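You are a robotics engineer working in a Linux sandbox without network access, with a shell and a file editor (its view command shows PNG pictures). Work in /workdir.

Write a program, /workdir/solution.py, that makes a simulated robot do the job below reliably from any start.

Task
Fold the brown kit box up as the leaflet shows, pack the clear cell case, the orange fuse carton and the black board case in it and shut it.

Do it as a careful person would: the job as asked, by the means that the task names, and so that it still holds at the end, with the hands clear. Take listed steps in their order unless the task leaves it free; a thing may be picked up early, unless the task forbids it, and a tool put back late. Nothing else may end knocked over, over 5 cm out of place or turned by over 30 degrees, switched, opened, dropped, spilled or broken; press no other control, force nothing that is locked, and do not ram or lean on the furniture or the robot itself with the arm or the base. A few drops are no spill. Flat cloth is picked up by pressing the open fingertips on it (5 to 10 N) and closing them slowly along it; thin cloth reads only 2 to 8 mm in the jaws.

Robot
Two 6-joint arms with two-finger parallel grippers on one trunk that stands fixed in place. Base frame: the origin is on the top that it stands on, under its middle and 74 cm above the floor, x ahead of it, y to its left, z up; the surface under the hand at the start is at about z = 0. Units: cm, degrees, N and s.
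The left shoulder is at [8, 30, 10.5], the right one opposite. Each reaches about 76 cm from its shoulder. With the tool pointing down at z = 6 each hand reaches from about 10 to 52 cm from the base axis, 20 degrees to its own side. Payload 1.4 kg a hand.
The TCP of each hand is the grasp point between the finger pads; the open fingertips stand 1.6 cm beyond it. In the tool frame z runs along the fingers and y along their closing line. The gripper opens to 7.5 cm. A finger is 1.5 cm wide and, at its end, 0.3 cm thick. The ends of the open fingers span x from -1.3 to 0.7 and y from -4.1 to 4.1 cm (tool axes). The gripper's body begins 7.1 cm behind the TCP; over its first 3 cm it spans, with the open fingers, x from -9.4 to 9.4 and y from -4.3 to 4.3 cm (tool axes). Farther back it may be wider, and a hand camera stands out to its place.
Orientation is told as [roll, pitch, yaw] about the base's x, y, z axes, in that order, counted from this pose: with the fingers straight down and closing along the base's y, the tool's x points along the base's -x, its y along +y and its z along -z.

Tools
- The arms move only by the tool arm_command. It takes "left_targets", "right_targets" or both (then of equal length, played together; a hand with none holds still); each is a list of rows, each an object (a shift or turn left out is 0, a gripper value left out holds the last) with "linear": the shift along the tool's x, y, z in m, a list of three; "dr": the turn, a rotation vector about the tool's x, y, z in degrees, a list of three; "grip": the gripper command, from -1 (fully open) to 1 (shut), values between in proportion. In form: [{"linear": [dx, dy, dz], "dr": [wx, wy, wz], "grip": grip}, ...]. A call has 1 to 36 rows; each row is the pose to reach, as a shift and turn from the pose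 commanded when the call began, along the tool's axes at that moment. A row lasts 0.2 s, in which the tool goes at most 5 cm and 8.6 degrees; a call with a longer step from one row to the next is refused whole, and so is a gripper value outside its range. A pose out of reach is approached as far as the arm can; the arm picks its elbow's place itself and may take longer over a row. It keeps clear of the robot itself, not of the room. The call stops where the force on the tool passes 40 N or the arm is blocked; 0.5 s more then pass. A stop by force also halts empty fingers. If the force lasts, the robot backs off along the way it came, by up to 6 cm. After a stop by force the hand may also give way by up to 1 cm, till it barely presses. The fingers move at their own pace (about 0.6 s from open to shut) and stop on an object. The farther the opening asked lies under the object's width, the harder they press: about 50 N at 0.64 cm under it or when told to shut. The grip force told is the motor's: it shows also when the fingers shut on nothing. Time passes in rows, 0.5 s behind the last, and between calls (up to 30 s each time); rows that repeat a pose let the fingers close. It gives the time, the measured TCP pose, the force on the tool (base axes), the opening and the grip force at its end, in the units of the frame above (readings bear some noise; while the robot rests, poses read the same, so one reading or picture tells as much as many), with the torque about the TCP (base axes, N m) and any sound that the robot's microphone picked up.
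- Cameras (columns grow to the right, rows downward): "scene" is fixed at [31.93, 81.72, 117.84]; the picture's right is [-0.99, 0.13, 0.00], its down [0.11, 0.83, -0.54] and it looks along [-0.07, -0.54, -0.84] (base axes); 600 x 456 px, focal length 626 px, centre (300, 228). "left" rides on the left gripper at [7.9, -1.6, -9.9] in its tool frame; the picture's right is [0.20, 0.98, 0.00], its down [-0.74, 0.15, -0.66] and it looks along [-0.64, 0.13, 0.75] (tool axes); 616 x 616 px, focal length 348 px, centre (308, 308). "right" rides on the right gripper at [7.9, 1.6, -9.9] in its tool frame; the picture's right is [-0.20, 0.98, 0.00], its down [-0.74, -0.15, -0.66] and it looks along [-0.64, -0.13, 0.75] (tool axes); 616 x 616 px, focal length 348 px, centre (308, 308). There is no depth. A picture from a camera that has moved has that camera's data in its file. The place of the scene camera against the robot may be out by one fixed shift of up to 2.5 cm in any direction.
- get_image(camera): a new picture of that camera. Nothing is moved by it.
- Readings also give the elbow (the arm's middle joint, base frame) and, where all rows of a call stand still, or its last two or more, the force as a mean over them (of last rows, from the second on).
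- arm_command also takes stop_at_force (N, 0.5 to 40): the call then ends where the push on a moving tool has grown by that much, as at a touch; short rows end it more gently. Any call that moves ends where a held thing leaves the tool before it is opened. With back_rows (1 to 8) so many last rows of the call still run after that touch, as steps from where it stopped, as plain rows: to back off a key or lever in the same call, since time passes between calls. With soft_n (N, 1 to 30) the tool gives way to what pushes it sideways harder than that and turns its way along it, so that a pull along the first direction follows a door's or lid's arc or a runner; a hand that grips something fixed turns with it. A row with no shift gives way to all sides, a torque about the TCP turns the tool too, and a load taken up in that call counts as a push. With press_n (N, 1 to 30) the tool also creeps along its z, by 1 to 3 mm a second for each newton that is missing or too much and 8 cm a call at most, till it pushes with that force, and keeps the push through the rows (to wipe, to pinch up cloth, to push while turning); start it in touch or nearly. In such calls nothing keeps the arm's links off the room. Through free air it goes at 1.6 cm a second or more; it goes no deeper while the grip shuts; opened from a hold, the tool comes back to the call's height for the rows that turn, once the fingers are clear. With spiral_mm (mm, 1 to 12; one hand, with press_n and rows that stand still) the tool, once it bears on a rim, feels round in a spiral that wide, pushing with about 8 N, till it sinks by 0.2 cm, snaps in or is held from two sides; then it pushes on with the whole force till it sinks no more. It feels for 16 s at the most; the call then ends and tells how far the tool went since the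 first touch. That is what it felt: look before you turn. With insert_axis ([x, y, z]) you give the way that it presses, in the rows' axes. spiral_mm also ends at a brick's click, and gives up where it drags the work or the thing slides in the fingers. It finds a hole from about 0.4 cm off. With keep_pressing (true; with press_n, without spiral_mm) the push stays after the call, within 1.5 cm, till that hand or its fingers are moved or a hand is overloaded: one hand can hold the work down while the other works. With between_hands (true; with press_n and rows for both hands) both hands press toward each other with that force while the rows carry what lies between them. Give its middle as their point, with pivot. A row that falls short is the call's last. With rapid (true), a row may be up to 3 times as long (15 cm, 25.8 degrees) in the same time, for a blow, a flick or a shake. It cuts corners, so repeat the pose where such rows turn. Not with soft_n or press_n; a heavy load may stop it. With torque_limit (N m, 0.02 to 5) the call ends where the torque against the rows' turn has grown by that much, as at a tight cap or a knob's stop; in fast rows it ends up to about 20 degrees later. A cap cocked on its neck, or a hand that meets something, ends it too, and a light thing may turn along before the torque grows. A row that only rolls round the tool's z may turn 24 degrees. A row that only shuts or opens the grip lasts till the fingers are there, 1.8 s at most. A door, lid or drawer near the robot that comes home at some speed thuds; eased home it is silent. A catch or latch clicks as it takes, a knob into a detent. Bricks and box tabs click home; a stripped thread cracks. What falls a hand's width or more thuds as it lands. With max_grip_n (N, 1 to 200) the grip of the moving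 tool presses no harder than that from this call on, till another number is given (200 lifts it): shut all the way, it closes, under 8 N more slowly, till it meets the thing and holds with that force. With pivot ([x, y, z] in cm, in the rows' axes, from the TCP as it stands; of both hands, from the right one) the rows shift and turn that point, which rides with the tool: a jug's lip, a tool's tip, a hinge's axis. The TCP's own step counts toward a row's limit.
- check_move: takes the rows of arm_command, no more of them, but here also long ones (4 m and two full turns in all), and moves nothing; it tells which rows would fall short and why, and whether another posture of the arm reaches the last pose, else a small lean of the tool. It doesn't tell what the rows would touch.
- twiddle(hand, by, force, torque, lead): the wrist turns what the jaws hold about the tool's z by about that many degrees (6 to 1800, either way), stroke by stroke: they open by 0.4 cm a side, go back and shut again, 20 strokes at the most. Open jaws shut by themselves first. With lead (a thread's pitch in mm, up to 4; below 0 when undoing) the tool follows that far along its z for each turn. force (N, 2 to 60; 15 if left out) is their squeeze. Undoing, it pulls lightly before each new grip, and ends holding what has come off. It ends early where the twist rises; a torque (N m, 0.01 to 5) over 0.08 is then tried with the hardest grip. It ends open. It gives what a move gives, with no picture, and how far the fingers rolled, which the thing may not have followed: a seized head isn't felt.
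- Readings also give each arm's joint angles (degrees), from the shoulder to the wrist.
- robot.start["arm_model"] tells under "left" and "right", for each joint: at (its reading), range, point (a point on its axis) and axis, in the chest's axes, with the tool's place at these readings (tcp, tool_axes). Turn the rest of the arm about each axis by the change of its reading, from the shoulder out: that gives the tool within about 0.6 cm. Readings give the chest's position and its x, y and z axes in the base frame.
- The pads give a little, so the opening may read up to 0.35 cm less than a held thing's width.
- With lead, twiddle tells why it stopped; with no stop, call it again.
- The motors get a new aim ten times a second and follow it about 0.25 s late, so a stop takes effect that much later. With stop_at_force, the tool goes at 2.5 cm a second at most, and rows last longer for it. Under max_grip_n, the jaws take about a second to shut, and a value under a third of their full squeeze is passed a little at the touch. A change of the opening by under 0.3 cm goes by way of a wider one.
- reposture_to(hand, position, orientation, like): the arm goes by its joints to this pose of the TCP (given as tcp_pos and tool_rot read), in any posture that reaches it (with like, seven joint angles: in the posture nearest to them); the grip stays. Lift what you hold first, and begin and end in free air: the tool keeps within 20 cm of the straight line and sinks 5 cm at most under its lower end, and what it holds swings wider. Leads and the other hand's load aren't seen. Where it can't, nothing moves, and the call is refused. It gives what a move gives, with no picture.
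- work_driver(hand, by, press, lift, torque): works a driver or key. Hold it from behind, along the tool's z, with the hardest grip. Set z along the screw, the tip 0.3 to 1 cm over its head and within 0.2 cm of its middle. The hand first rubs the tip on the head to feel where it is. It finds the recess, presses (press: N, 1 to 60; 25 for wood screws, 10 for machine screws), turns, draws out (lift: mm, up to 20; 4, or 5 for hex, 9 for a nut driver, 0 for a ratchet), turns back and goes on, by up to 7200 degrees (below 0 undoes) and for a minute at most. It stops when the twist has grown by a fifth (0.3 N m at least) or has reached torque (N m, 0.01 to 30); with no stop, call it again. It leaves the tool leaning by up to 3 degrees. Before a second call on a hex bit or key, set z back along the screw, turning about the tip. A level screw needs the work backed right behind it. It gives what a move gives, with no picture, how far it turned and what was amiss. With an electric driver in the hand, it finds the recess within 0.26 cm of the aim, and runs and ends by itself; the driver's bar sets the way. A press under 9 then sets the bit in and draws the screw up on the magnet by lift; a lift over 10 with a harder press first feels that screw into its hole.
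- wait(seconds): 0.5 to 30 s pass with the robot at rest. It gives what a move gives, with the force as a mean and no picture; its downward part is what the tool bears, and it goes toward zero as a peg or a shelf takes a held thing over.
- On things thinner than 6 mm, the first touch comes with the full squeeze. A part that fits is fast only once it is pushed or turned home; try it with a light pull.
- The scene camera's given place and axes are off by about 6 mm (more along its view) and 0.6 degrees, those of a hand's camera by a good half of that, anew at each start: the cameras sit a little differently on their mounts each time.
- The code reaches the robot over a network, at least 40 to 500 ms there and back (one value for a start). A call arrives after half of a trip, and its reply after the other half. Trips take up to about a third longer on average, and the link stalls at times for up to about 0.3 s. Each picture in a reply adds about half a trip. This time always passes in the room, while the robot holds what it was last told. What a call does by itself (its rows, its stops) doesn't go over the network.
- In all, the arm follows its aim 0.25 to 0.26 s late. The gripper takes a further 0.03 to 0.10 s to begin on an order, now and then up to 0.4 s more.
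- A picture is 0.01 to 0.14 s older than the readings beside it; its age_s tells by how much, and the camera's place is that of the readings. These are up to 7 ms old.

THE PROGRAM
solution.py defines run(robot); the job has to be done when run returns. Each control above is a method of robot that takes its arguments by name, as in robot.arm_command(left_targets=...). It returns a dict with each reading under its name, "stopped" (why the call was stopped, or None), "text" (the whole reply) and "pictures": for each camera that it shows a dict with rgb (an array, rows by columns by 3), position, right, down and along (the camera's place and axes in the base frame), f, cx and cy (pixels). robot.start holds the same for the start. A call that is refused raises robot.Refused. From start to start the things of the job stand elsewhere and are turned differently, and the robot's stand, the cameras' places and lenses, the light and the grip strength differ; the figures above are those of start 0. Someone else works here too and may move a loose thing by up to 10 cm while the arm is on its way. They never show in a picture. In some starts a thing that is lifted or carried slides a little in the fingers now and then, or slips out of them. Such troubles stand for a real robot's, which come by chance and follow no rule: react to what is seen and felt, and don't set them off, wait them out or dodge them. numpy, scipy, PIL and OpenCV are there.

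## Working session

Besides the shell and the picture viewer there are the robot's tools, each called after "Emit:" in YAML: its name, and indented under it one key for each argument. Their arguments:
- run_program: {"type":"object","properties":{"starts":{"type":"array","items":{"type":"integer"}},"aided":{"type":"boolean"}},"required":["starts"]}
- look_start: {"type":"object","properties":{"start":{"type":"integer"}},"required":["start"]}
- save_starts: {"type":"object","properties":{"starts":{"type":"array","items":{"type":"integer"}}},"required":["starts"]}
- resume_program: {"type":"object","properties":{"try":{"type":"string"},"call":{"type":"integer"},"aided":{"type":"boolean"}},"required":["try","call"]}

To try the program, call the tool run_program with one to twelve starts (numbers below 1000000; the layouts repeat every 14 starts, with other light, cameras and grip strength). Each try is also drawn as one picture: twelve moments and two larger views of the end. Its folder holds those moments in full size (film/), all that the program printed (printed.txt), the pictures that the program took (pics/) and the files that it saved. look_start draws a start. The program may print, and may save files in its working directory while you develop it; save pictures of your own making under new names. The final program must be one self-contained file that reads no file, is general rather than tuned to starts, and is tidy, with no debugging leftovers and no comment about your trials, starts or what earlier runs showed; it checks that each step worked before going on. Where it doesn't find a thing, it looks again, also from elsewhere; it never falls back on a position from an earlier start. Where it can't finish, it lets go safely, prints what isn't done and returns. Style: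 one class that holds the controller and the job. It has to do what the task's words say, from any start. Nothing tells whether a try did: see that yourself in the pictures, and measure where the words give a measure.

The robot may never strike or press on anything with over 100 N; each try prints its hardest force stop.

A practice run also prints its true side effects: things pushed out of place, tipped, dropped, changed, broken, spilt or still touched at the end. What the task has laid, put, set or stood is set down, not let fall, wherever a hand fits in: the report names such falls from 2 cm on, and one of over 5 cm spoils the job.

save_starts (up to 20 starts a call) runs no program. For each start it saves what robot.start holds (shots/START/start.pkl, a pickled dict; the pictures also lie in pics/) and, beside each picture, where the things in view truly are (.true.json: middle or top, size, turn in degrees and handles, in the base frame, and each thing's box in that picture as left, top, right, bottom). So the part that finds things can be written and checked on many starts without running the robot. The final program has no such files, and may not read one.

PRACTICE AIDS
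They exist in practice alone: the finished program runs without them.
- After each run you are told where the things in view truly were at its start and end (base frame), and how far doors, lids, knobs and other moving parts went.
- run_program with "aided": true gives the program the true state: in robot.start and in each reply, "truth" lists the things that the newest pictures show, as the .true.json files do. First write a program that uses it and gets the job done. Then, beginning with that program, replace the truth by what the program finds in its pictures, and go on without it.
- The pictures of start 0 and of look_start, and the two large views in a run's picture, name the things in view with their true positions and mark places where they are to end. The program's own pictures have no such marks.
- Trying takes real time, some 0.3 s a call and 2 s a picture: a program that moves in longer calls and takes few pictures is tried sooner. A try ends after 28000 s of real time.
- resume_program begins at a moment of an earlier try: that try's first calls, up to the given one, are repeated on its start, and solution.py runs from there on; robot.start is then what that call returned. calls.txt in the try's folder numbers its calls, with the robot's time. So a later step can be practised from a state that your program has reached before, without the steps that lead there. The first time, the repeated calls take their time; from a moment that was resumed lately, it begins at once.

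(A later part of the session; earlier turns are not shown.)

```bash
cd /workdir; cat src/10_motion.py src/07_state.py
```

```text
class BoxPacker:
    """Moves the two arms, looks through the cameras and does the job."""

    def __init__(self, robot):
        self.robot, self.readings, self.clicks = robot, robot.start, 0
        self.random = np.random.default_rng(0)
        self.state, self.doubt = USUAL.copy(), np.diag(UNSURE ** 2)
        self.errors = {camera: self.state[SLOTS[camera]] for camera in (*HANDS, 'scene')}
        self.sent = {hand: self.read_angles(hand) for hand in HANDS}       # the joint aims that the robot has
        self.wanted = dict(self.sent)                                      # the joint angles that they are to bring
        self.aim = {hand: self.here(hand) for hand in HANDS}               # the same as ways
        self.trailing = {hand: np.zeros(6) for hand in HANDS}
        self.unsettled = set(HANDS)
        self.tints, self.last_views, self.views = {}, {}, []
        self.table = np.full(GROUND.shape[:2], 9.)                         # cm inside the table's edge
        self.blocks, self.items, self.aside, self.packed = [], {}, [], []
        self.begun = False                                                 # whether the present step has touched the card
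        self.mirror = 1                                                    # -1 where the table is free on the right

    @property
    def pose(self):
        return box_in(self.state)[0]

    @pose.setter
    def pose(self, pose):
        self.state[SLOTS['pose']] = pose

    @property
    def folds(self):
        return box_in(self.state)[1]

    def expect(self, folds, spread_=6.):
        """Takes some creases to stand at about these angles."""
        slots = fold_slots(folds)
        self.state[slots] = list(folds.values())
        self.doubt[slots] = self.doubt[:, slots] = 0
        self.doubt = loosened(self.doubt, slots, spread_)

    def loosen(self, spread_):
        """Takes the box to have been moved a little."""
        raised = fold_slots(name for name, angle in self.folds.items() if abs(angle) > 5)
        self.doubt = loosened(loosened(self.doubt, SLOTS['pose'], spread_), raised, 1.5)

    # ------------------------------------------------------------ where the hands are
    def read_angles(self, hand):
        """The joint angles, taken from the finer readings of the TCP."""
        axes = Rotation.from_euler('xyz', self.readings[hand + '_tool_rot'], degrees=True).as_matrix() @ DOWN
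        return joint_angles(hand, vec(*self.readings[hand + '_tcp_pos']), axes)[0]

    def tool(self, hand, q, errors=None):
        """True place of the TCP and true tool axes at joint readings q."""
        e = self.errors[hand] if errors is None else errors
        p, R = links(hand, q + e[:6] + e[6:12] * weight_torques(hand, q))
        stand, foot = spin(e[12:15]), vec(6, 30 * SIDE[hand], 6.4)
        return (p[..., 5, :] - foot) @ stand.T + foot + e[15:18], stand @ R[..., 5, :, :] @ spin(e[18:21])

    def angles(self, hand, tip, axes):
        """Joint readings at which the fingertips truly have this pose, and how far that is within reach."""
        e = self.errors[hand]
        stand, foot = spin(e[12:15]), vec(6, 30 * SIDE[hand], 6.4)
        q, reach = joint_angles(hand, (tip - axes @ TIP - foot - e[15:18]) @ stand + foot,
                                stand.T @ axes @ spin(-e[18:21]))
        return q - e[:6] - e[6:12] * weight_torques(hand, q - e[:6]), reach

    def way_at(self, hand, q, width):
        tcp, axes = self.tool(hand, q)
        return Way(tcp + axes @ TIP, axes, width)

    def here(self, hand):
        return self.way_at(hand, self.read_angles(hand), min(self.readings[hand + '_gripper_width'], OPEN))

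    def strain(self, hand, q, rows):
        """Degrees by which the soft joints must be led past q to exert the rows' forces."""
        p, R = links(hand, q)
        contact = TIP + (rows.finger * rows.width / 2)[..., None] * Y
        point = p[..., 5, :] + apply(R[..., 5, :, :], contact)
        return np.degrees(joint_torques(hand, p, R, point, rows.force) / STIFFNESS)

    # ------------------------------------------------------------ room to move
    def room(self, hand, q, width, points=None):
        """Least gap of an arm to the table, the trunk, its own base, the fixed things and some points."""
        middle, radius = balls(hand, q, width), BALLS[:, 4]
        body, own = self.body_room(hand, middle), slice(WRIST, -4)
        gap = np.minimum(body, (middle[..., own, 2] - radius[own]).min(-1))
        for normals, offsets in self.blocks:
            gap = np.minimum(gap, ((middle[..., 4:, :] @ normals.T - offsets).max(-1) - radius[4:]).min(-1))
        if points is not None and len(points):
            gap = np.minimum(gap, gaps(middle[..., WRIST:, :], radius[WRIST:], points, np.zeros(len(points))))
        return gap

    @staticmethod
    def body_room(hand, middle):
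        radius, height = BALLS[:, 4], middle[..., 2]
        trunk = np.hypot(middle[..., 0] - .3 + .33 * np.clip(height - 10, 0, 50), middle[..., 1]) - radius
        base = np.minimum(gaps(middle[..., WRIST + 1:, :], radius[WRIST + 1:], middle[..., :5, :], radius[:5]),
                          gaps(middle[..., WRIST + 1:, :], radius[WRIST + 1:], FEET, np.full(len(FEET), 4.3)))
        shoulder = np.linalg.norm(middle - vec(6, -30 * SIDE[hand], 9.5), axis=-1) - BULK - 6.5
        return np.minimum(np.minimum(trunk - np.interp(height, (4.5, 12.5), (6, 2.5)), shoulder).min(-1), base - .5)

    def rate(self, hand, rows, points=None):
        """How much room (cm) the rows leave, and the arm's balls at them, both as it stands and as it is led."""
        q, reach = self.angles(hand, rows.tip, rows.axes)
        led = q + self.strain(hand, q, rows)
        true = q + self.errors[hand][:6]
        margin = np.minimum(within_limits(led), within_limits(q)) / 3
        stiff = (np.minimum(q[..., 2], led[..., 2]) - 25) / 3
        led_balls = balls(hand, led, rows.width)
        ahead = np.linalg.norm(links(hand, led)[0][..., 5, :] - links(hand, q)[0][..., 5, :], axis=-1)
        room = np.min([margin, stiff, reach * 5, 14 - ahead, self.room(hand, true, rows.width, points),
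                       self.body_room(hand, led_balls)], 0)
        return room, np.stack([balls(hand, true, rows.width), led_balls])

    def arms_apart(self, hand, q, width):
        other = OTHER[hand]
        others = balls(other, np.array([self.wanted[other], self.sent[other]]), self.aim[other].width).reshape(-1, 3)
        return gaps(balls(hand, q, width), BULK, others, np.tile(BULK, 2)) - .5

    def free_room(self, hand, q, width, points):
        """The room that an arm has in free air, also from the other arm."""
        true = q + self.errors[hand][:6]
        return np.min([self.room(hand, true, width, points), balls(hand, true, width)[:, -2:, 2].min(1) - 2,
                       self.arms_apart(hand, q, width)], 0)

    def obstacles(self, but=None, box_pose=None):
        """Points on the standing parts of the box and on the things to pack."""
        points = [item_points(name, pose) for name, pose in self.items.items() if name != but]
        if but != 'box':
            points.append(box_points(self.pose if box_pose is None else box_pose, self.folds))
        points = np.vstack([np.zeros((0, 3))] + points)
        return points[points[:, 2] > .8]

    # ------------------------------------------------------------ moving
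    def call(self, control, **arguments):
        try:
            self.readings = control(**arguments)
        except self.robot.Refused as refusal:
            raise Trouble(f'a move was refused ({refusal})') from refusal
        self.clicks += self.readings['text'].count('click')

    def pause(self, seconds):
        self.call(self.robot.wait, seconds=seconds)

    def rows_for(self, hand, path):
        """A path of joint angles and openings, with as many points between as the robot's rows need."""
        path = np.vstack([np.r_[self.sent[hand], path[0, 6]], path])
        path[1:, :6] = np.clip(path[1:, :6], LIMITS[0] + .7, LIMITS[1] - .7)
        p, R = links(hand, path[:, :6])
        steps = np.linalg.norm(np.diff(p[:, 5], axis=0), axis=1) / 4.2
        turns = np.linalg.norm(spin_of(inverse(R[:-1, 5]) @ R[1:, 5]), axis=1) / 7.5
        counts = np.ceil(np.maximum(np.maximum(steps, turns), .1)).astype(int)
        at = np.concatenate([k + np.arange(1, n + 1) / n for k, n in enumerate(counts)])
        return np.array([np.interp(at, np.arange(len(path)), column) for column in path.T]).T

    def targets_for(self, hand, rows):
        p0, R0 = (field[5] for field in links(hand, self.sent[hand]))
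        p, R = (field[:, 5] for field in links(hand, rows[:, :6]))
        return [{'linear': shift.tolist(), 'dr': turn.tolist(), 'grip': float(np.clip(1 - 2 * width / OPEN, -1, 1))}
                for shift, turn, width in zip((p - p0) @ R0 / 100, spin_of(R0.T @ R), rows[:, 6])]

    def send(self, paths, **options):
        """Plays paths of joint angles and openings for one or both hands."""
        while paths:
            paths = {hand: self.rows_for(hand, path) for hand, path in paths.items()}
            count = min(max(map(len, paths.values())), 22)
            rows = {hand: path[np.minimum(np.arange(count), len(path) - 1)] for hand, path in paths.items()}
            self.call(self.robot.arm_command, **{hand + '_targets': self.targets_for(hand, rows[hand]) for hand in rows}, **options)
            stop, short = self.readings['stopped'], re.findall(SHORT_ROW, self.readings['text'])
            if stop:
                holding = {hand: np.r_[self.sent[hand], self.aim[hand].width][None] for hand in HANDS}
                self.sent = {hand: self.read_angles(hand) for hand in HANDS}
                self.unsettled.update(HANDS)
                if 'left the tool' not in stop:
                    self.give_up(HANDS, stop)
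                done = int(re.search(r'row (\d+)', stop)[1]) - 1
                paths = {**holding, **{hand: path[min(done, len(path) - 1):] for hand, path in paths.items()}}
            elif short:
                self.fall_short(rows, short)
            else:
                self.sent.update({hand: rows[hand][-1, :6] for hand in rows})
                paths = {hand: path[count:] for hand, path in paths.items() if count < len(path)}

    def fall_short(self, rows, reports):
        """Works out where the aims have got to in a call that ended at a pose out of reach."""
        last, missing = int(reports[0][1]), {hand: float(cm) for hand, _, cm in reports}
        for hand in rows:
            before, after = np.vstack([self.sent[hand], rows[hand][:, :6]])[last - 1:last + 1]
            length = np.linalg.norm(links(hand, after)[0][5] - links(hand, before)[0][5])
            self.sent[hand] = after + (before - after) * min(missing.get(hand, 0.) / (length + 1e-6), 1)
        self.unsettled.update(rows)
        self.give_up(rows, 'a pose was out of reach')

    def give_up(self, hands, reason):
        for hand in hands:
            self.wanted[hand], self.aim[hand] = self.read_angles(hand), self.here(hand)
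        raise Trouble(reason)

    def lead(self, hand, q):
        """The joint aims that bring the joints to q against their friction."""
        aims = []
        for row in q:
            self.trailing[hand] = np.clip(self.trailing[hand] + (row - self.wanted[hand]) / .15, -1, 1)
            self.wanted[hand] = row
            aims.append(row + self.trailing[hand] * FRICTION)
        return np.array(aims)

    def move(self, ways, step=2., **options):
        """Takes the fingertips of one or both hands along ways in the robot's frame."""
        paths = {}
        for hand, list_ in ways.items():
            rows = between(self.aim[hand], list_, step)
            self.aim[hand], rows = rows[-1], stacked(rows)
            q = self.angles(hand, rows.tip, rows.axes)[0]
            paths[hand] = np.c_[self.lead(hand, q) + self.strain(hand, q, rows), rows.width]
        self.send(paths, **options)

    def work(self, ways, step=2., **options):
        """The same for ways in the box frame."""
        self.move({hand: placed(list_, self.pose) for hand, list_ in ways.items()}, step, **options)

    def lag(self, hand, push):
        """How many cm the fingertips trail their aim along a push, and how many cm they give to each newton of it."""
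        aim, q = self.aim[hand]._replace(force=push), self.wanted[hand]
        give = links(hand, q + self.strain(hand, q, stacked([aim]))[0])[0][5] - links(hand, q)[0][5]
        return (aim.tip - self.here(hand).tip) @ push, give @ push * 1.1

    def follow(self, hand, ways, most, step=1., slack=SLACK, patience=1):
        """Pushes something along ways in the box frame, with as much more or less force as keeps the fingers on them."""
        extra = 0.
        for way in between(self.aim[hand], placed(ways, self.pose), step, newtons=30):
            newtons = np.linalg.norm(way.force)
            push = way.force / max(newtons, 1e-6)
            for _ in range(patience):
                extra = np.clip(extra, -newtons, most - newtons)
                self.move({hand: [way._replace(force=push * (newtons + extra))]}, .5)
                if not newtons:
                    break
                behind, give = self.lag(hand, push)
                extra += .8 * (behind + slack) / give
                if behind + slack < .35:
                    break

    def rise(self, hand, height):
        """Eases off and takes the fingertips straight up, as far as the other arm allows."""
        ways = [eased(self.aim[hand], up * Z) for up in np.linspace(0, max(height - self.aim[hand].tip[2], 0), 4)]
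        gap = self.arms_apart(hand, self.angles(hand, *stacked(ways)[:2])[0], ways[0].width)
        self.move({hand: ways[:np.argmin(np.r_[gap > min(gap[0] - .2, -.3), False])]})

    def route(self, hand, goal, width):
        """Joint angles that lead to the goal through free air, or None."""
        points, start = self.obstacles(), self.wanted[hand]

        def line(a, b):
            return np.linspace(a, b, int(np.abs((b - a) * SWING).max() / 2.5) + 2)[1:]

        def free_part(q):
            near = np.min([ends[k] - .3 + np.abs((q - end) * SWING).max(1) / 15 for k, end in enumerate((start, goal))], 0)
            return np.argmin(np.r_[self.free_room(hand, q, width, points) > np.minimum(1.5, near), False])

        def grow(tree, toward):
            nearest = min(tree, key=lambda branch: np.abs((branch[-1] - toward) * SWING).sum())
            q = line(nearest[-1], toward)
            count = free_part(q)
            count = count if count == len(q) else count - 2
            if count > 0:
                tree.append(nearest + [q[count - 1]])
            return count == len(q)

        if within_limits(goal) < 0:
            return None
        ends, trees = self.free_room(hand, np.array([start, goal]), width, points), ([[start]], [[goal]])
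        met = grow(trees[0], goal)
        for attempt in range(1500):
            if met:
                break
            first, second = trees[attempt % 2], trees[1 - attempt % 2]
            toward = first[self.random.integers(len(first))][-1] + self.random.normal(size=6) * 12 / SWING - vec(0, 8, 0, 0, 0, 0)
            grow(first, np.clip(toward, LIMITS[0] + vec(5, 35, 25, 5, 20, 3), LIMITS[1] - vec(5, 5, 15, 3, 20, 3)))
            met = grow(second, first[-1][-1])
        if not met:
            return None
        corners, path = trees[0][-1] + trees[1][-1][::-1], [start]
        while len(corners) > 1:
            reach = next((k for k in range(len(corners) - 1, 1, -1)
                          if free_part(line(corners[0], corners[k])) == len(line(corners[0], corners[k]))), 1)
            path.extend(line(corners[0], corners[reach]))
            corners = corners[reach:]
        return np.array(path[1:])

    def travel(self, hand, way):
        """Takes a hand to a pose in the robot's frame by any free route."""
        goal = self.angles(hand, way.tip, way.axes)[0]
        q = self.route(hand, goal, max(way.width, self.aim[hand].width))
        if q is None:
            raise Trouble(f'the {hand} arm has no free way')
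        self.aim[hand], q = eased(way), q[::-2][::-1]
        self.send({hand: np.c_[self.lead(hand, q), np.full(len(q), way.width)]})

    def settle(self, hand):
        """Gives the arm its place anew in so many words, for all other moves only count from the last."""
        q = self.wanted[hand] + np.where(self.wanted[hand] > LIMITS.mean(0), -2, 2)
        p, R = links(hand, q)
        angles = Rotation.from_matrix(R[5] @ DOWN).as_euler('xyz', degrees=True)
        self.call(self.robot.reposture_to, hand=hand, position=p[5].tolist(), orientation=angles.tolist(),
                  like=np.insert(q, 2, 0).tolist())
        self.sent[hand] = self.wanted[hand] = q
        self.aim[hand] = self.way_at(hand, q, self.aim[hand].width)
        self.unsettled.discard(hand)

    def park(self, hand, needed=None):
        """Folds an arm up over its base, turned away from the places that are needed."""
        def room(q):
            return min(gaps(balls(hand, q, OPEN)[2:], BULK[2:], needed, np.full(len(needed), 5.)), self.room(hand, q, OPEN), 3)

        q = PARKED if needed is None else max((PARKED + vec(turn, 0, 0, 0, 0, 0) for turn in (0, -30, 30, -60, -90)), key=room)
        if np.abs(self.wanted[hand] - q).max() > 5:
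            self.travel(hand, self.way_at(hand, q, self.aim[hand].width))
        if hand in self.unsettled:
            self.settle(hand)

    def make_way(self, hand, rows):
        """Parks the other arm where it leaves a hand room for some ways (stacked)."""
        self.park(OTHER[hand], self.rate(hand, rows)[1][0, :, 5:].reshape(-1, 3))

    def park_both(self):
        with suppress(Trouble):
            self.park(HANDS[0])
        for hand in HANDS[::-1]:
            self.park(hand)

    def let_go(self):
        """Has both hands ease off, open where they hold something, and lift clear."""
        for hand in HANDS:
            now, width = eased(self.aim[hand]), self.readings[hand + '_gripper_width']
            if self.readings[hand + '_gripper_force'] > 3 and width > .1:
                now = now._replace(width=min(width + 1.2, OPEN))
            with suppress(Trouble):
                self.move({hand: [now] * 2}, 1.)
        for hand in sorted(HANDS, key=lambda hand: -self.aim[hand].tip[2]):
            with suppress(Trouble):
                self.rise(hand, max(7, min(self.aim[hand].tip[2] + 3, 13)))



# ---------------------------------------------------------------- what the pictures correct
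# For each arm: its joints' offsets and sag, its stand's turn and shift, its tool's turn, its camera's turn and shift.
# Then the scene camera's turn and shift, the box's pose, its folds, and the shake of a camera in one picture.
CREASES = list(PANELS)[1:]
SLOTS = {'left': slice(0, 27), 'right': slice(27, 54), 'scene': slice(54, 60), 'pose': slice(60, 63),
         'folds': slice(63, -6), 'shake': slice(-6, None)}
ARM_USUAL = np.r_[np.zeros(6), 0, .03, -.1, .7, .9, 0, 0, -.4, np.zeros(13)]
ARM_UNSURE = np.r_[1, 1, 2, 3, 2, 2, .01, .1, .15, .6, .7, .3, np.repeat([.8, .6, 1, .5, .25], 3)]
USUAL = np.r_[ARM_USUAL, ARM_USUAL, np.zeros(15 + len(CREASES))]
UNSURE = np.r_[ARM_UNSURE, ARM_UNSURE, np.repeat([.6, 1.5], 3), 3, 3, 8, np.full(len(CREASES), .4), np.repeat([.12, .05], 3)]
LOOSE = vec(2, 2, 6)


def lineage(name):
    return [name] + lineage(PANELS[name].parent) if PANELS[name].parent else []


CARRIED = {crease: [name for name in PANELS if crease in lineage(name)] for crease in CREASES}


def error_rates(hand, q, point):
    """How the tool turns (three rows) and a point of it shifts (three more) with each error of an arm and of a camera there."""
    p, R = links(hand, q)
    (pivots, axes), tool, none = joint_lines(hand, p, R), R[5].T, np.zeros((3, 3))
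    turns = np.vstack([axes, axes * weight_torques(hand, q)[:, None], np.eye(3), none, tool, tool, none])
    shifts = np.radians(np.cross(turns, point - np.vstack([pivots] * 2 + [p[0]] * 6 + [p[5]] * 3 + [point] * 6)))
    shifts[15:18], shifts[24:] = np.eye(3), tool
    return np.c_[turns, shifts].T


def fold_slots(creases):
    return [SLOTS['folds'].start + CREASES.index(name) for name in creases]


def loosened(doubt, slots, spread_):
    """A covariance in which some values have become unsure by so much more."""
    doubt, slots = doubt.copy(), np.arange(len(doubt))[slots]
    doubt[slots, slots] += np.square(spread_)
    return doubt


def corrected(doubt, rates, misses, noises):
    """The Kalman filter's change of the state, and the covariance that is left."""
    weighted = rates.T / noises ** 2
    after = np.linalg.solve(np.eye(len(doubt)) + doubt @ weighted @ rates, doubt)
    after = (after + after.T) / 2
    return after @ weighted @ misses, after


def box_in(state):
    return state[SLOTS['pose']].copy(), dict(zip(CREASES, state[SLOTS['folds']]))


# The outcome of fitting the box to a picture: state, covariance, and how many points of its outline agree and disagree.
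Fit = namedtuple('Fit', 'state doubt right wrong')
```

```bash
cd /workdir; cat src/35_views.py src/20_plans.py; cat dev/tail.py
```

```text
    # ------------------------------------------------------------ looking from chosen places
    def lookouts(self, hand, target, scatter):
        """Some views that a hand's camera could have of a point and round it, from free air."""
        last, count = self.last_views[hand], 3000
        azimuth, lean, roll, far = self.random.random((4, count))
        axes = leaning(360 * azimuth, 70 * lean, 360 * roll)
        cameras = target + self.random.normal(size=(count, 3)) * vec(scatter, scatter, 0)
        cameras -= axes @ unit(vec(-.35, .08 * SIDE[hand], .93)) * (17 + 38 * far[:, None] ** 2)
        tips = cameras - axes @ (last.mount.origin - TIP)
        q, reach = self.angles(hand, tips, axes)
        q = q[(within_limits(q) > 4) & (q[:, 2] > 25) & (reach > 1) & (tips[:, 2] > 6)][:250]
        q = q[self.free_room(hand, q, OPEN, self.obstacles()) > 3]
        nearest = np.argsort(np.abs((q - self.wanted[hand]) * SWING).max(1))[:8]
        return [last._replace(q=angles, width=OPEN) for angles in np.vstack([q[nearest], q[:18]])]

    def look_from(self, view):
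        self.travel(view.camera, self.way_at(view.camera, view.q, OPEN))
        return self.snap(view.camera)

    def doubt_left(self, view, interest):
        """How unsure some values would still be after a picture from a place."""
        eye = self.eye(view)
        outline = outline_of(eye, view.colours.shape[:2], self.pose, self.folds)
        outline = chosen(outline, (pick(self.robot_in(view), outline.pixels) == 0) & (self.ground_room(cast(eye, outline.pixels, 0)) > 1))
        if len(outline.points) < 25:
            return np.inf
        rates, noises = self.outline_rates(view, eye, outline, self.pose, self.folds), blur_of(eye, outline)
        return np.sum(interest @ corrected(self.doubt, rates, 0 * noises, noises * np.sqrt(1 + len(noises) / 25))[1] * interest)

    def study(self, hand, interest, target, scatter, count, guesses=()):
        """Takes pictures of the box till some values are sure enough. Tells whether it was seen; None if it wasn't looked for."""
        seen = None
        for _ in range(count):
            doubt = np.sum(interest @ self.doubt * interest)
            if doubt < 1 and (seen or not guesses):
                break
            self.park(OTHER[hand])
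            views = self.lookouts(hand, target, scatter)
            left = np.array([self.doubt_left(view, interest) for view in views] + [np.inf])
            if left.min() > (np.inf if guesses and not seen else .85 * doubt) or np.isinf(left.min()):
                break
            way_there = np.array([np.abs((view.q - self.wanted[hand]) * SWING).max() for view in views])
            view = self.look_from(views[np.argmin(np.log(np.maximum(left[:-1], .4)) + way_there / 400)])
            seen = bool(self.see_box(view, guesses) or seen)
        return seen

    def calibrate(self, hand, count=6):
        """Looks at the box from several places, till it is known where the hand's fingertips truly go on it."""
        random, origin = np.random.default_rng(1), frame_of(self.pose)[1]
        azimuth, lean, roll = random.random((3, 300))
        tips = BENCH * vec(1, self.mirror, 0) + random.normal(size=(300, 3)) * vec(7, 9, 0) + Z
        q, reach = self.angles(hand, tips, leaning(360 * azimuth, 30 * lean, 360 * roll))
        interest = np.zeros((12, 3, len(self.state)))
        for rates, k in zip(interest, np.flatnonzero((within_limits(q) > 0) & (reach > 0))):
            rates[:, SLOTS[hand]][:, :21] = error_rates(hand, q[k], tips[k])[3:, :21]
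            rates[:, SLOTS['pose']] = -np.c_[X, Y, np.radians(np.cross(Z, tips[k] - origin))]
        interest = interest.reshape(36, -1) / 6 / .14
        return self.study(hand, interest, box_points(self.pose, self.folds).mean(0), 6, count)

    def inspect(self, hand, guesses):
        """Finds out how some creases stand, of which the first guess is the likeliest."""
        self.expect(guesses[0], [14. if 'ear' in name and angle < 0 else 6. for name, angle in guesses[0].items()])
        self.loosen(vec(.4, .4, 1.5))
        crease = next(iter(guesses[0]))
        R, t = panel_frames(self.pose, self.folds)[crease]
        names = [name for name in guesses[0] if name == crease or name.endswith(('side', 'lid'))]
        interest = np.eye(len(self.state))[fold_slots(names)] / np.array([[5. if 'ear' in name else 2.2] for name in names])
        if self.study(hand, interest, R @ PANELS[crease].outline.mean(0) + t, 4, 2, guesses[1:]) is not True and len(guesses) > 1:
            self.find_box(guesses[1:])

    def confirm_box(self, hand):
        """Makes sure, from where a hand is, that the box has not been moved."""
        before = self.pose
        missed = self.see_box(self.snap(hand)) is False and not self.see_box(self.snap('scene'))
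        if missed or distance(self.pose, before) > 2.5:
            raise Trouble('the box is not where it was')

    def nearer_hand(self, point):
        return 'left' if point[1] > 0 else 'right'

    def views_round(self):
        """Pictures of the table: the scene camera's with the arms out of the way, then the hands' toward several sides."""
        self.park_both()
        yield self.snap('scene')
        for hand in HANDS[::self.mirror]:
            for turn in (0, 35, -35):
                q = vec(turn, -25, 85, 84, 90, 0)
                if self.free_room(hand, q[None], OPEN, self.obstacles())[0] > 2:
                    yield self.look_from(self.last_views[hand]._replace(q=q))
            yield self.snap('scene')
            self.park(hand)

    def find_box(self, guesses=()):
        """Searches for the box, first near where it was."""
        for view in self.views_round():
            middle = box_points(self.pose, self.folds).mean(0) * vec(1, 1, 0) + self.pose[2] * Z
            if self.search_box(view, middle, (12, 12, 45), guesses) or self.discover_box(view, guesses):
                return
        raise Trouble('the box is nowhere to be seen')

    def note_items(self, views):
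        """Takes the things' places from the pictures that show them best."""
        for name in ITEMS:
            share, pose = max((self.see_item(name, view) for view in views), key=lambda seen: seen[0])
            if share > .25 and name not in self.packed:
                self.items[name] = pose

    def watch_items(self):
        """Looks whether the things to pack still lie where they did, and clears away those that have come into the box's way."""
        view = self.snap('scene') if self.items else None
        for name, before in list(self.items.items()):
            share, pose = self.see_item(name, view)
            if share > .5 and np.linalg.norm((pose - before)[:2]) > 3:
                self.items[name] = pose
                if self.in_the_way(name) and not self.lies_in_box(name):
                    self.put_away(name)

    def find_item(self, name):
        """Searches for a thing with the scene camera, and then with the hands wherever that could not see the table."""
        self.park_both()
        view, places = self.snap('scene'), GROUND[::2, ::2].reshape(-1, 3)
        places = places[(self.ground_room(places) > 2) & (np.hypot(places[:, 0] - 6, np.abs(places[:, 1]) - 30) < 56)]
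        for _ in range(14):
            share, pose = self.see_item(name, view)
            if share > .3:
                self.items[name] = pose
                return
            bare = ndimage.binary_opening(~np.isin(self.on_ground(view, slabs(self.pose, self.folds)), (TABLE, )), iterations=2)
            places = places[self.cell(bare, places)]
            if not len(places):
                break
            target = places[self.random.integers(len(places))]
            hand = self.nearer_hand(target)
            self.park(OTHER[hand])
            views = self.lookouts(hand, target, 2)
            if views:
                view = self.look_from(max(views, key=lambda v: pick(1 - self.robot_in(v), project(self.eye(v), places)[0]).sum()))
        raise Trouble(f'the {name} is nowhere to be seen')

    def survey(self):
        """Finds the box, the table with what stands on it and the things to pack, and gets to know the nearer arm."""
        first = {camera: self.snap(camera, picture) for camera, picture in self.readings['pictures'].items()}
        found = self.discover_box(first['scene'])
        self.remember(first['scene'])
        self.map_table()
        for view in self.views_round():
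            found = (found and self.see_box(view)) or self.discover_box(view)
            self.remember(view)
            if found and self.map_table():
                break
        if not found:
            raise Trouble('the box is nowhere to be seen')
        hand = self.nearer_hand(self.pose)
        self.mirror = SIDE[hand]
        self.note_items(self.views)
        self.calibrate(hand)
        self.map_table()
        self.note_items(self.views)
        for name in ITEMS:
            if name not in self.items:
                self.find_item(name)

    # ------------------------------------------------------------ choosing hands and postures
    def hold_rooms(self, hand, pose, hold):
        """The usable ways of a hold, the room that each leaves, and the arm's balls at it."""
        R, t = frame_of(pose)
        rows = all_placed(hold.ways, pose)
        q, reach = joint_angles(hand, rows.tip - rows.axes @ TIP, rows.axes)
        usable = np.flatnonzero((within_limits(q) > 0) & (reach > 0))
        room, arm = self.rate(hand, chosen(rows, usable), self.obstacles('box'))
        good = np.flatnonzero(room > -.5)
        usable, room, arm = usable[good], room[good], arm[:, good]
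        exit_room, leaving = self.rate(hand, all_placed(chosen(hold.exits, usable), pose))
        room = np.minimum(room, exit_room)
        if len(hold.card):
            room = np.minimum(room, gaps(arm[0, :, 1:-4], BALLS[1:-4, 4], hold.card @ R.T + t, np.full(len(hold.card), hold.margin - 1.2)))
        return usable, room, np.vstack([arm, leaving[:1]])

    def best_plan(self, pose, options):
        """Of some options, the plan with most room at a pose of the box."""
        R, t = frame_of(pose)
        rated, things = [], self.obstacles('box')
        for option in options:
            room, arm = self.rate(option.hand, stacked(placed(sum(option.stages.values(), []), pose)), things)
            rated.append((min(room.min(), 2 + room.min() / 50), option, arm))
        best, known = NO_PLAN, {}
        for room, (hand, stages, holds_), arm in sorted(rated, key=lambda r: -r[0])[:10]:
            if room <= best.room + .1:
                break
            card, ways = holds_[0].card @ R.T + t, []
            if len(card):
                room = min(room, gaps(arm[0, :, 1:WRIST + 3], BALLS[1:WRIST + 3, 4], card, np.zeros(len(card))).min())
            names = np.repeat(list(stages), [len(stage) for stage in stages.values()])
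            for hold in holds_:
                if (id(hold), hand) not in known:
                    known[id(hold), hand] = self.hold_rooms(OTHER[hand], pose, hold)
                usable, held, holder = known[id(hold), hand]
                good = np.flatnonzero(held > best.room)
                if room <= best.room or not len(good):
                    break
                scores = np.minimum(held[good], 2)
                rows = np.flatnonzero(np.isin(names, hold.stages or names))
                for k, row in [*product((0, 1), rows)] + [(2, rows[-1])] * bool(hold.stages):
                    scores = np.minimum(scores, gaps(holder[k, good, 2:], BULK[2:], arm[min(k, 1), row, 2:], BULK[2:]) - .5)
                    good, scores = good[scores >= min(best.room, scores.max())], scores[scores >= min(best.room, scores.max())]
                scores -= 1.5 * (1 + hold.ways.axes[usable[good], 2, 2])
                room = min(room, scores.max())
                ways.append(chosen(hold.ways, usable[good[scores.argmax()]]))
            if room > best.room and len(ways) == len(holds_):
                best = Plan(room, hand, stages, ways)
        return best

    def reach_room(self, option, poses):
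        """The room that some of an option's ways leave at each pose of the box; -9 where there is next to none."""
        hand, ways = option.hand, sum(option.stages.values(), [])
        room, alive = np.full(len(poses), 9.), np.arange(len(poses))
        keys = [ways[k] for k in np.unique(np.linspace(0, len(ways) - 1, 9).round().astype(int))]
        for way in keys[::4]:
            if len(alive):
                rows = riding(way, poses[alive])
                q, reach = joint_angles(hand, rows.tip - rows.axes @ TIP, rows.axes)
                alive = alive[(within_limits(q - self.errors[hand][:6]) > 0) & (reach > 0)]
        for way in keys[::2] + keys[1::2]:
            if len(alive):
                room[alive] = np.minimum(room[alive], self.rate(hand, riding(way, poses[alive]))[0])
                alive = alive[room[alive] > .3]
        return np.where(np.isin(np.arange(len(poses)), alive), room, -9)

    def is_flat(self):
        """Whether the box has no side yet by which it could be turned."""
        return max(self.folds[hand + ' side'] for hand in HANDS) < 55

    def stations(self, step):
        """Poses to which the box might be brought for a step, the present one first, and how unwelcome each is."""
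        now = self.pose
        if self.is_flat():
            usual = BENCH[None] * vec(1, self.mirror, 0) + now[2] * Z
            poses = list(product(np.arange(13., 40, 1.5), np.arange(-36., 37, 1.5), [now[2]]))
        else:
            usual = np.vstack([STATIONS[step], STATIONS[mirrored(step)] * vec(1, -1, -1)])
            near = np.array(list(product(range(-2, 3), repeat=3))) * GRID
            poses = np.vstack([*(usual[:, None] + near), list(product(range(14, 39, 2), range(-36, 37, 3), range(-180, 180, 15)))])
        poses = np.vstack([now, poses])
        grid, toil, _ = self.box_routes()
        costs = toil[node_at(grid, poses)] / 200
        costs += distance(poses[:, None], usual).min(1) / (30 if self.is_flat() else 15)
        costs += np.clip(-poses[:, 1] * self.mirror / 30, 0, .4)
        costs[0] -= .35
        return poses, costs

    def station(self, step, options, plan_at, least=0.):
        """The worth of the best pose of the box for one of a step's options, and that pose (or None)."""
        poses, costs = self.stations(step)
        card, things = box_points((0, 0, 0), self.folds)[::2], self.obstacles('box') * vec(1, 1, 0)
        best = (-9., None)
        for part in np.split(np.argsort(costs), (70, 300, 1000, 3000)):
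            if not len(part) or best[0] > 1.2 - costs[part[0]]:
                break
            part = part[(self.table_room(card, poses[part], things, OVERHANG) > 1.2) | (part == 0)]
            rooms = np.array([self.reach_room(option, poses[part]) for option in options])
            hopes = np.minimum(rooms.max(0), 1.5) - costs[part]
            for _ in range(12):
                if not len(part) or hopes.max() < best[0] + .1:
                    break
                k = hopes.argmax()
                room = plan_at(poses[part[k]], [options[i] for i in np.flatnonzero(rooms[:, k] > 0)]).room
                if room > least and min(room, 1.5) - costs[part[k]] > best[0]:
                    best = min(room, 1.5) - costs[part[k]], poses[part[k]]
                apart = distance(poses[part], poses[part[k]]) / 5
                hopes -= np.where(apart == 0, 9, np.clip(1.5 - room, .1, 1) * np.maximum(1.5 - apart, 0))
        return best

    def bring(self, step, options, plan_at):
        """Brings the box to where there is room for a step, and gives the plan for it there."""
        self.watch_items()
        for attempt, least in enumerate((0, -.15, -.3, -.5)):
            pose = self.station(step, options, plan_at, least)[1]
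            if pose is not None:
                self.shift_box(pose, 2.2 - .4 * attempt)
                plan = plan_at(self.pose, options)
                if plan.room > least - .1:
                    return plan
        raise Trouble('the arms have no room')

    def options(self, step):
        """The ways in which a step may be done, each with the ways of holding the box meanwhile."""
        def hold(ways, *changes, stages=None, tilt=0., margin=.8, leave=hovering):
            R, t = tipped(1, tilt)
            card, edges = (np.vstack([box_points((0, 0, 0), {**self.folds, **change}, points) for change in changes or [{step: 0}]])
                           @ R.T + t for points in (PANEL_POINTS, PANEL_EDGES))
            clear = np.min([finger_room(eased(ways, up * Z), edges[edges[:, 2] > 1.5]) for up in (0, 2)], 0) > margin
            return Hold(chosen(ways, clear), chosen(leave(ways), clear), card[card[:, 2] > 1.5], margin, stages)

        side, found = SIDE.get(step.split()[0]), []
        rising = [{'back': angle, 'lid': 0} for angle in (50, 90)]
        if step.endswith('side'):
            push = -side * Y
            for spot in (-3, 0, 3):
                hinge = PANELS[step].hinge + spot * X
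                held = hold(holds([hinge + span * push for span in (10.5, 13.5, 16.5)], 27, -5 * push))
                found += [({**prise_ways(hinge, push, 3.88, 16, f), **crease_ways(hinge, push, 3.88, 152, f)}, [held]) for f in (1, -1)]
        elif step.endswith('ear'):
            end = -1 if 'front' in step else 1
            held = hold(holds([(-end * 2, -side * 4), (-end * 2, side * 3), (-9, 0), (13, 4), (13, -4), (19, 0)], 12))
            found = [(ear_ways(side, end, lean, toward, heel), [held])
                     for lean, toward in ((12, 10), (16, 10), (20, -25), (20, 45), (26, 10), (28, -35), (28, 55))
                     for heel in ((65, 85), (35, 85), (0, 85), (-45, 90), (65, 130))]
        elif step == 'front':
            held = hold(holds([(2, -3), (2, 3), (3.5, 0)], 20, -2 * X))
            for f in (1, -1):
                stages = {**chain_ways(vec(-6.4, .6 * f, .15), X, 8.15, f, (14, 32, 50, 70, 90)), **roll_ways(.6 * f, f)}
                first = 'inside' if self.clicks else 'behind' if self.folds['rim'] > 25 else 'under'
                found.append((dict(list(stages.items())[list(stages).index(first):]), [held]))
        elif step.endswith(('wing', 'flap')):
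            angle, newtons, spots, spans = (152, 4.5, (X, 2 * X), (6, 8.5, 11)) if side else (106, 6., (-3 * Y, 0, 3 * Y), (5, 6.5))
            push, raised = -PANELS[step].outward, self.folds['back']
            for hinge in (PANELS[step].hinge + spot for spot in spots):
                held = hold(holds([hinge + span * push for span in spans], 25, -3 * push), tilt=raised)
                found += [(ramp_ways(hinge, push, raised, angle, newtons, roll, sway), [held])
                          for roll in (-90, 0, 90) for sway in (-18, 0, 18)]
        elif step == 'back':
            held = hold(holds([(-1.5, -4), (-1.5, 4), (1, -4), (1, 4)], 16), *rising, {'back': 90, 'lid': 12})
            found = [(back_ways(3 * s, roll * s, sway * s), [held]) for s in (1, -1) for roll in (-90, 0) for sway in (20, 34)]
        elif step == 'shut':
            angle = np.clip(self.folds['back'] + self.folds['lid'] - 10, 47, 90)
            for size, slot, *_ in list(ITEMS.values())[::2]:
                y = -4.5 * np.sign(slot)
                held = hold(holds([(-2.5, 1.2 * slot)], 12, height=size[2] + CARD), *rising, {'back': 90, 'lid': 41},
                            stages=['behind', 'draw'], margin=.15, leave=slipping_out)
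                backed = hold(stoppers(y), {'back': 90, 'lid': 64},
                              stages=['cradle', 'fold', 'tuck', 'press'], margin=-.1, leave=standing_off)
                found += [(shut_ways(y, f, sway, start, angle), [held, backed])
                          for f, sway, start in product((1, -1), (-30, -15, 0, 15, 30), (12, 0, -20))]
        return [Option(hand, *option) for option in found if option[0] for hand in HANDS]

    def tip_options(self, end, angle):
        """The ways of tipping the box by a side over its front or back crease, each with the card that is lifted."""
        card, tilts = box_points((0, 0, 0), self.folds), [tipped(end, a) for a in np.linspace(0, angle, 6)]
        lifted, found = [card[card[:, 0] * end < 6.4] @ T.T + shift for T, shift in tilts], []
        for side, closing, lean in product((1, -1), (1, -1), (0, 12, 24, 36)):
            grip = side_grip(side, 0, closing, -end * lean)
            grip = side_grip(side, end * (4.7 - (finger_end(2.4) @ grip.axes[0] * end).max()), closing, -end * lean)
            held = [Way(T @ grip.tip + shift, T @ grip.axes, 0., -3 * Z * (k > 0)) for k, (T, shift) in enumerate(tilts)]
            found += [Option(hand, {'down': [eased(grip, 4.5 * Z), grip], 'tip': held}, lifted) for hand in HANDS]
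        return found

    def tip_plan(self, pose, options):
        """The best of these at a pose of the box; in place of holds it has the points that the other arm must keep off."""
        R, t = frame_of(pose)
        best = NO_PLAN
        for hand, stages, lifted in options:
            room, arm = self.rate(hand, stacked(placed(stages['down'] + stages['tip'], pose)), self.obstacles('box'))
            if room.min() > best.room:
                swept = [points @ R.T + t for points in lifted]
                room = min(room.min(), 2, *(gaps(middle[1:FINGERS], BALLS[1:FINGERS, 4], points, np.zeros(len(points)))
                                            for middle, points in zip(arm[0, 3:], swept[1:])))
                room -= .15 * (4.7 - abs(stages['down'][1].tip[0]))
                if room > best.room:
                    best = Plan(room, hand, stages, np.vstack(swept + list(arm[0])))
        return best


import pickle, time, os, sys, linecache, traceback
np.set_printoptions(precision=1,suppress=True,linewidth=200)
TN={'left side':'left side','right side':'right side','front wall':'front','wall top':'rim','inner wall':'inner','back wall':'back','lid':'lid','lid flap':'flap','left lid wing':'left wing','right lid wing':'right wing',**{f'{a} {b} ear':f'{a} {b} ear' for a in HANDS for b in ('front','back')}}
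def short(n): return ''.join(w[0] for w in n.split()).upper() if ' ' in n else n
class Spy:
    def __init__(s,r,g): s.r=r; s.g=g; s.start=r.start; s.Refused=r.Refused; s.n=0; s.pics=0; s.truth={}; s.note(r.start)
    def note(s,o):
        s.time=o.get('time_s',getattr(s,'time',0))
        for t in o.get('truth') or []: s.truth[t['name']]=t
    def __getattr__(s,k):
        def f(**kw):
            s.n+=1; o=getattr(s.r,k)(**kw); s.note(o); s.pics+=k=='get_image'
            if k in('arm_command','wait','reposture_to'):
                extra=[l for l in o['text'].split('\n') if l and not l.startswith(('time_s','left_','right_','chest','left joints allow','right joints allow','stops so far'))]
                if extra or o['stopped']: s.g.log('    !',[e[:150] for e in extra],o['left_ft_force'],o['right_ft_force'])
            return o
        return f
class Dev(BoxPacker):
    last_step=None; first_step=None
    def __init__(s,robot):
        s.logf=open('log.txt','w'); s.dry=getattr(robot,'__dict__',{}).get('dry'); s.aided=bool(robot.start.get('truth')); s.records=[]; super().__init__(Spy(robot,s))
    def log(s,*a): print(f'#{s.robot.n} t{s.robot.time:.0f}',*a,file=s.logf,flush=True)
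    def tfolds(s): return {TN[n[14:]]:t['now'] for n,t in s.robot.truth.items() if 'now' in t and n[14:] in TN}
    def tpose(s):
        t=s.robot.truth.get('brown kit box'); return vec(t['centre'][0],t['centre'][1],wrap(t['yaw']+90)) if t else 0*Z
    def titem(s,n):
        t=s.robot.truth.get(n); return vec(*t['centre'][:2],t['yaw']+90) if t else 0*Z
    def tl(s):
        t=s.robot.truth.get('brown kit box')
        if not t: return ''
        now=s.tfolds(); old=s.__dict__.setdefault('seen',{}); out=[]
            if abs(v-old.get(k,0))>1.5: out.append(f'{short(k)}={v:.0f}'); old[k]=v
        if distance(s.tpose(),old.get('pose',0*Z))>.35: old['pose']=s.tpose(); out.append(f'box{s.tpose()}')
        return ' '.join(out)+(f" tilt{t['tilt']} z{t['centre'][2]}" if t['tilt'] or t['centre'][2]>.25 else '')
    def st(s,tag,*hands):
        R,t=frame_of(s.pose); out=[]
        for h in hands:
            w=s.here(h); out.append(f"{h[0]} {R.T@(w.tip-t)} e{R.T@(w.tip-s.aim[h].tip)} F{(R.T@vec(*s.readings[h+'_ft_force'])).round(0)} w{w.width:.1f}")
        s.log(tag,*out,'|',s.tl())
    def tag(s):
        f=sys._getframe(2); m=re.findall(r"stages\['(.*?)'\]",linecache.getline(f.f_code.co_filename,f.f_lineno))
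        return '  '+('+'.join(m) or f.f_code.co_name)
    def move(s,ways,*a,**k):
        if s.dry and (s.robot.r.sliding or s.robot.r.dragging): ways={h:[eased(w,-.8*Z*(w.force[2]<-3)) for w in l] for h,l in ways.items()}
        super().move(ways,*a,**k)
    def work(s,ways,*a,**k): tag=s.tag(); super().work(ways,*a,**k); tag.strip()=='lift_edge' or s.st(tag,*ways)
    def follow(s,h,*a,**k): tag=s.tag(); super().follow(h,*a,**k); s.st(tag+f' f{np.linalg.norm(s.aim[h].force):.0f}',h)
    def lag(s,h,push):
        b,c=super().lag(h,push)
        return (-SLACK if s.dry else b),c
    def snap(s,c,p=None):
        v=super().snap(c,p); s.records.append(dict(n=s.robot.n,pic=s.robot.pics,camera=c,state=s.state.copy(),doubt=s.doubt.astype(np.float32),tpose=s.tpose(),tfolds=s.tfolds(),
            readings={k:x for k,x in s.readings.items() if k not in('pictures','truth','text','arm_model')})); return v
    def fit_guesses(s,*a): s.fit=super().fit_guesses(*a); return s.fit
    def rel(s):
        return wrap(s.pose-s.tpose()) if s.aided else s.pose
    def see_box(s,v,g=()):
        p=s.pose; r=super().see_box(v,g); s.log('  see',v.camera,r,s.fit.right,s.fit.wrong,'d',wrap(s.pose-p),'err',s.rel(),{short(k):round(s.folds[k]) for k in (g[0] if g else ())} or ''); return r
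    def search_box(s,v,*a): r=super().search_box(v,*a); s.log('  search',v.camera,r,s.pose,'err',s.rel()); return r
    def map_table(s): r=super().map_table(); s.log('  map',r,len(s.blocks)); return r
    def calibrate(s,h,*a):
        r=super().calibrate(h,*a)
        if r is not None: s.log('CAL',h,r,s.errors[h][:6],s.errors[h][12:21])
        return r
    def see_item(s,n,v,*a):
        r=super().see_item(n,v,*a); d=r[1]-s.titem(n) if r[0] else 0*Z; d[2]=wrap(2*d[2])/2; s.log('  item',n.split()[1],v.camera,round(r[0],2),'err',d); return r
    def station(s,step,*a):
        t=time.process_time(); r=super().station(step,*a); s.log('  station',step,round(r[0],2),r[1],f'cpu{time.process_time()-t:.1f}'); return r
    def bring(s,step,*a):
        p=super().bring(step,*a); w=next(iter(p.stages.values()))[0] if p.stages else None
        s.log('PLAN',step,s.pose,round(p.room,1),p.hand,*((w.tip,w.axes[:,2],w.finger) if w else ()),*[f'hold{h.tip}{h.axes[:,2]}' for h in (p.holds if isinstance(p.holds,list) else [])]); return p
    def slide(s,h,grip,poses):
        s.log(' slide',h,grip.tip,grip.axes[:,2],len(poses),poses[-1])
        if s.dry: s.robot.r.sliding=h
        try: super().slide(h,grip,poses)
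        finally:
            if s.dry: s.robot.r.sliding=None
    def carry(s,n,goal,**k):
        s.log('CARRY',n,s.items[n],goal); super().carry(n,goal,**k)
        R,t=frame_of(s.tpose()); T=s.robot.truth.get(n)
        if T: s.log('  lies',s.in_box(s.items[n]) if k else s.items[n],'truly',R.T@(vec(*T['centre'])-t) if k else T['centre'],wrap(2*(T['yaw']+90-s.tpose()[2]))/2,T['tilt'])
    def drag(s,n):
        s.log('DRAG',n,s.items[n])
        if s.dry: s.robot.r.dragging=True
        try: super().drag(n)
        finally:
            if s.dry: s.robot.r.dragging=False
        s.log('  now',s.items.get(n))
    def lift_edge(s,h,ways): r=BoxPacker.lift_edge(s,h,ways); s.st(f'  lift {r} f{np.linalg.norm(s.aim[h].force):.1f}',h); return r
    def holds_item(s,n,h): s.log('  jaws',h,s.readings[h+'_gripper_width'],s.here(h).tip); return super().holds_item(n,h)
    def let_go(s): s.log('LET GO',repr(sys.exc_info()[1])); super().let_go()
    def inspect(s,h,guesses):
        if s.dry and sys._getframe(1).f_code.co_name!='achieve': s.robot.r.fold(guesses[0])
        super().inspect(h,guesses)
        if s.aided: s.robot.get_image(camera='scene')
        T=s.tfolds(); s.log('SAW',*[f'{short(k)} {s.folds[k]:.0f}/{T.get(k,-99):.0f}±{np.sqrt(s.doubt[i,i]):.1f}' for k,i in zip(guesses[0],fold_slots(guesses[0]))],'|',s.tl())
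    def achieve(s,step,action,done,**k):
        s.count=s.__dict__.get('count',0)+1
        if s.first_step and s.count<s.first_step: return
        if True:
            pickle.dump({k:v for k,v in s.__dict__.items() if k in KEEP}|{'last':{h:tuple(v._replace(mount=tuple(v.mount),colours=v.colours.shape)) for h,v in s.last_views.items()}},open(f'ckpt{s.count:02d}_{s.robot.n}.pkl','wb'))
        s.log('STEP',s.count,step,action.__name__,f'cpu{time.process_time():.0f} pics{s.robot.pics}')
        if s.last_step and s.count>s.last_step: raise Trouble('end of test')
        super().achieve(step,action,done,**k)
    def restore(s,path):
        d=pickle.load(open(path,'rb')); s.state[:]=d.pop('state'); s.first_step=d.pop('count')
        for h,v in d.pop('last').items(): v=View(*v); s.last_views[h]=v._replace(mount=Eye(*v.mount),colours=np.zeros(v.colours,np.uint8))
        s.__dict__.update(d); s.aim={h:s.way_at(h,s.wanted[h],min(OPEN,s.readings[h+'_gripper_width'])) for h in HANDS}; s.survey=lambda:None
    def do_job(s):
        try: super().do_job()
        except Exception: s.log('CRASH',traceback.format_exc()); print('CRASH',traceback.format_exc()[-600:])
        s.log('END',f'cpu{time.process_time():.0f} pics{s.robot.pics}',s.tl())
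        if not s.dry: pickle.dump(s.records,open('records.pkl','wb'))
KEEP='state doubt sent wanted trailing unsettled tints table blocks items aside packed mirror clicks count'.split()
def run(robot): Dev(robot).do_job()
```

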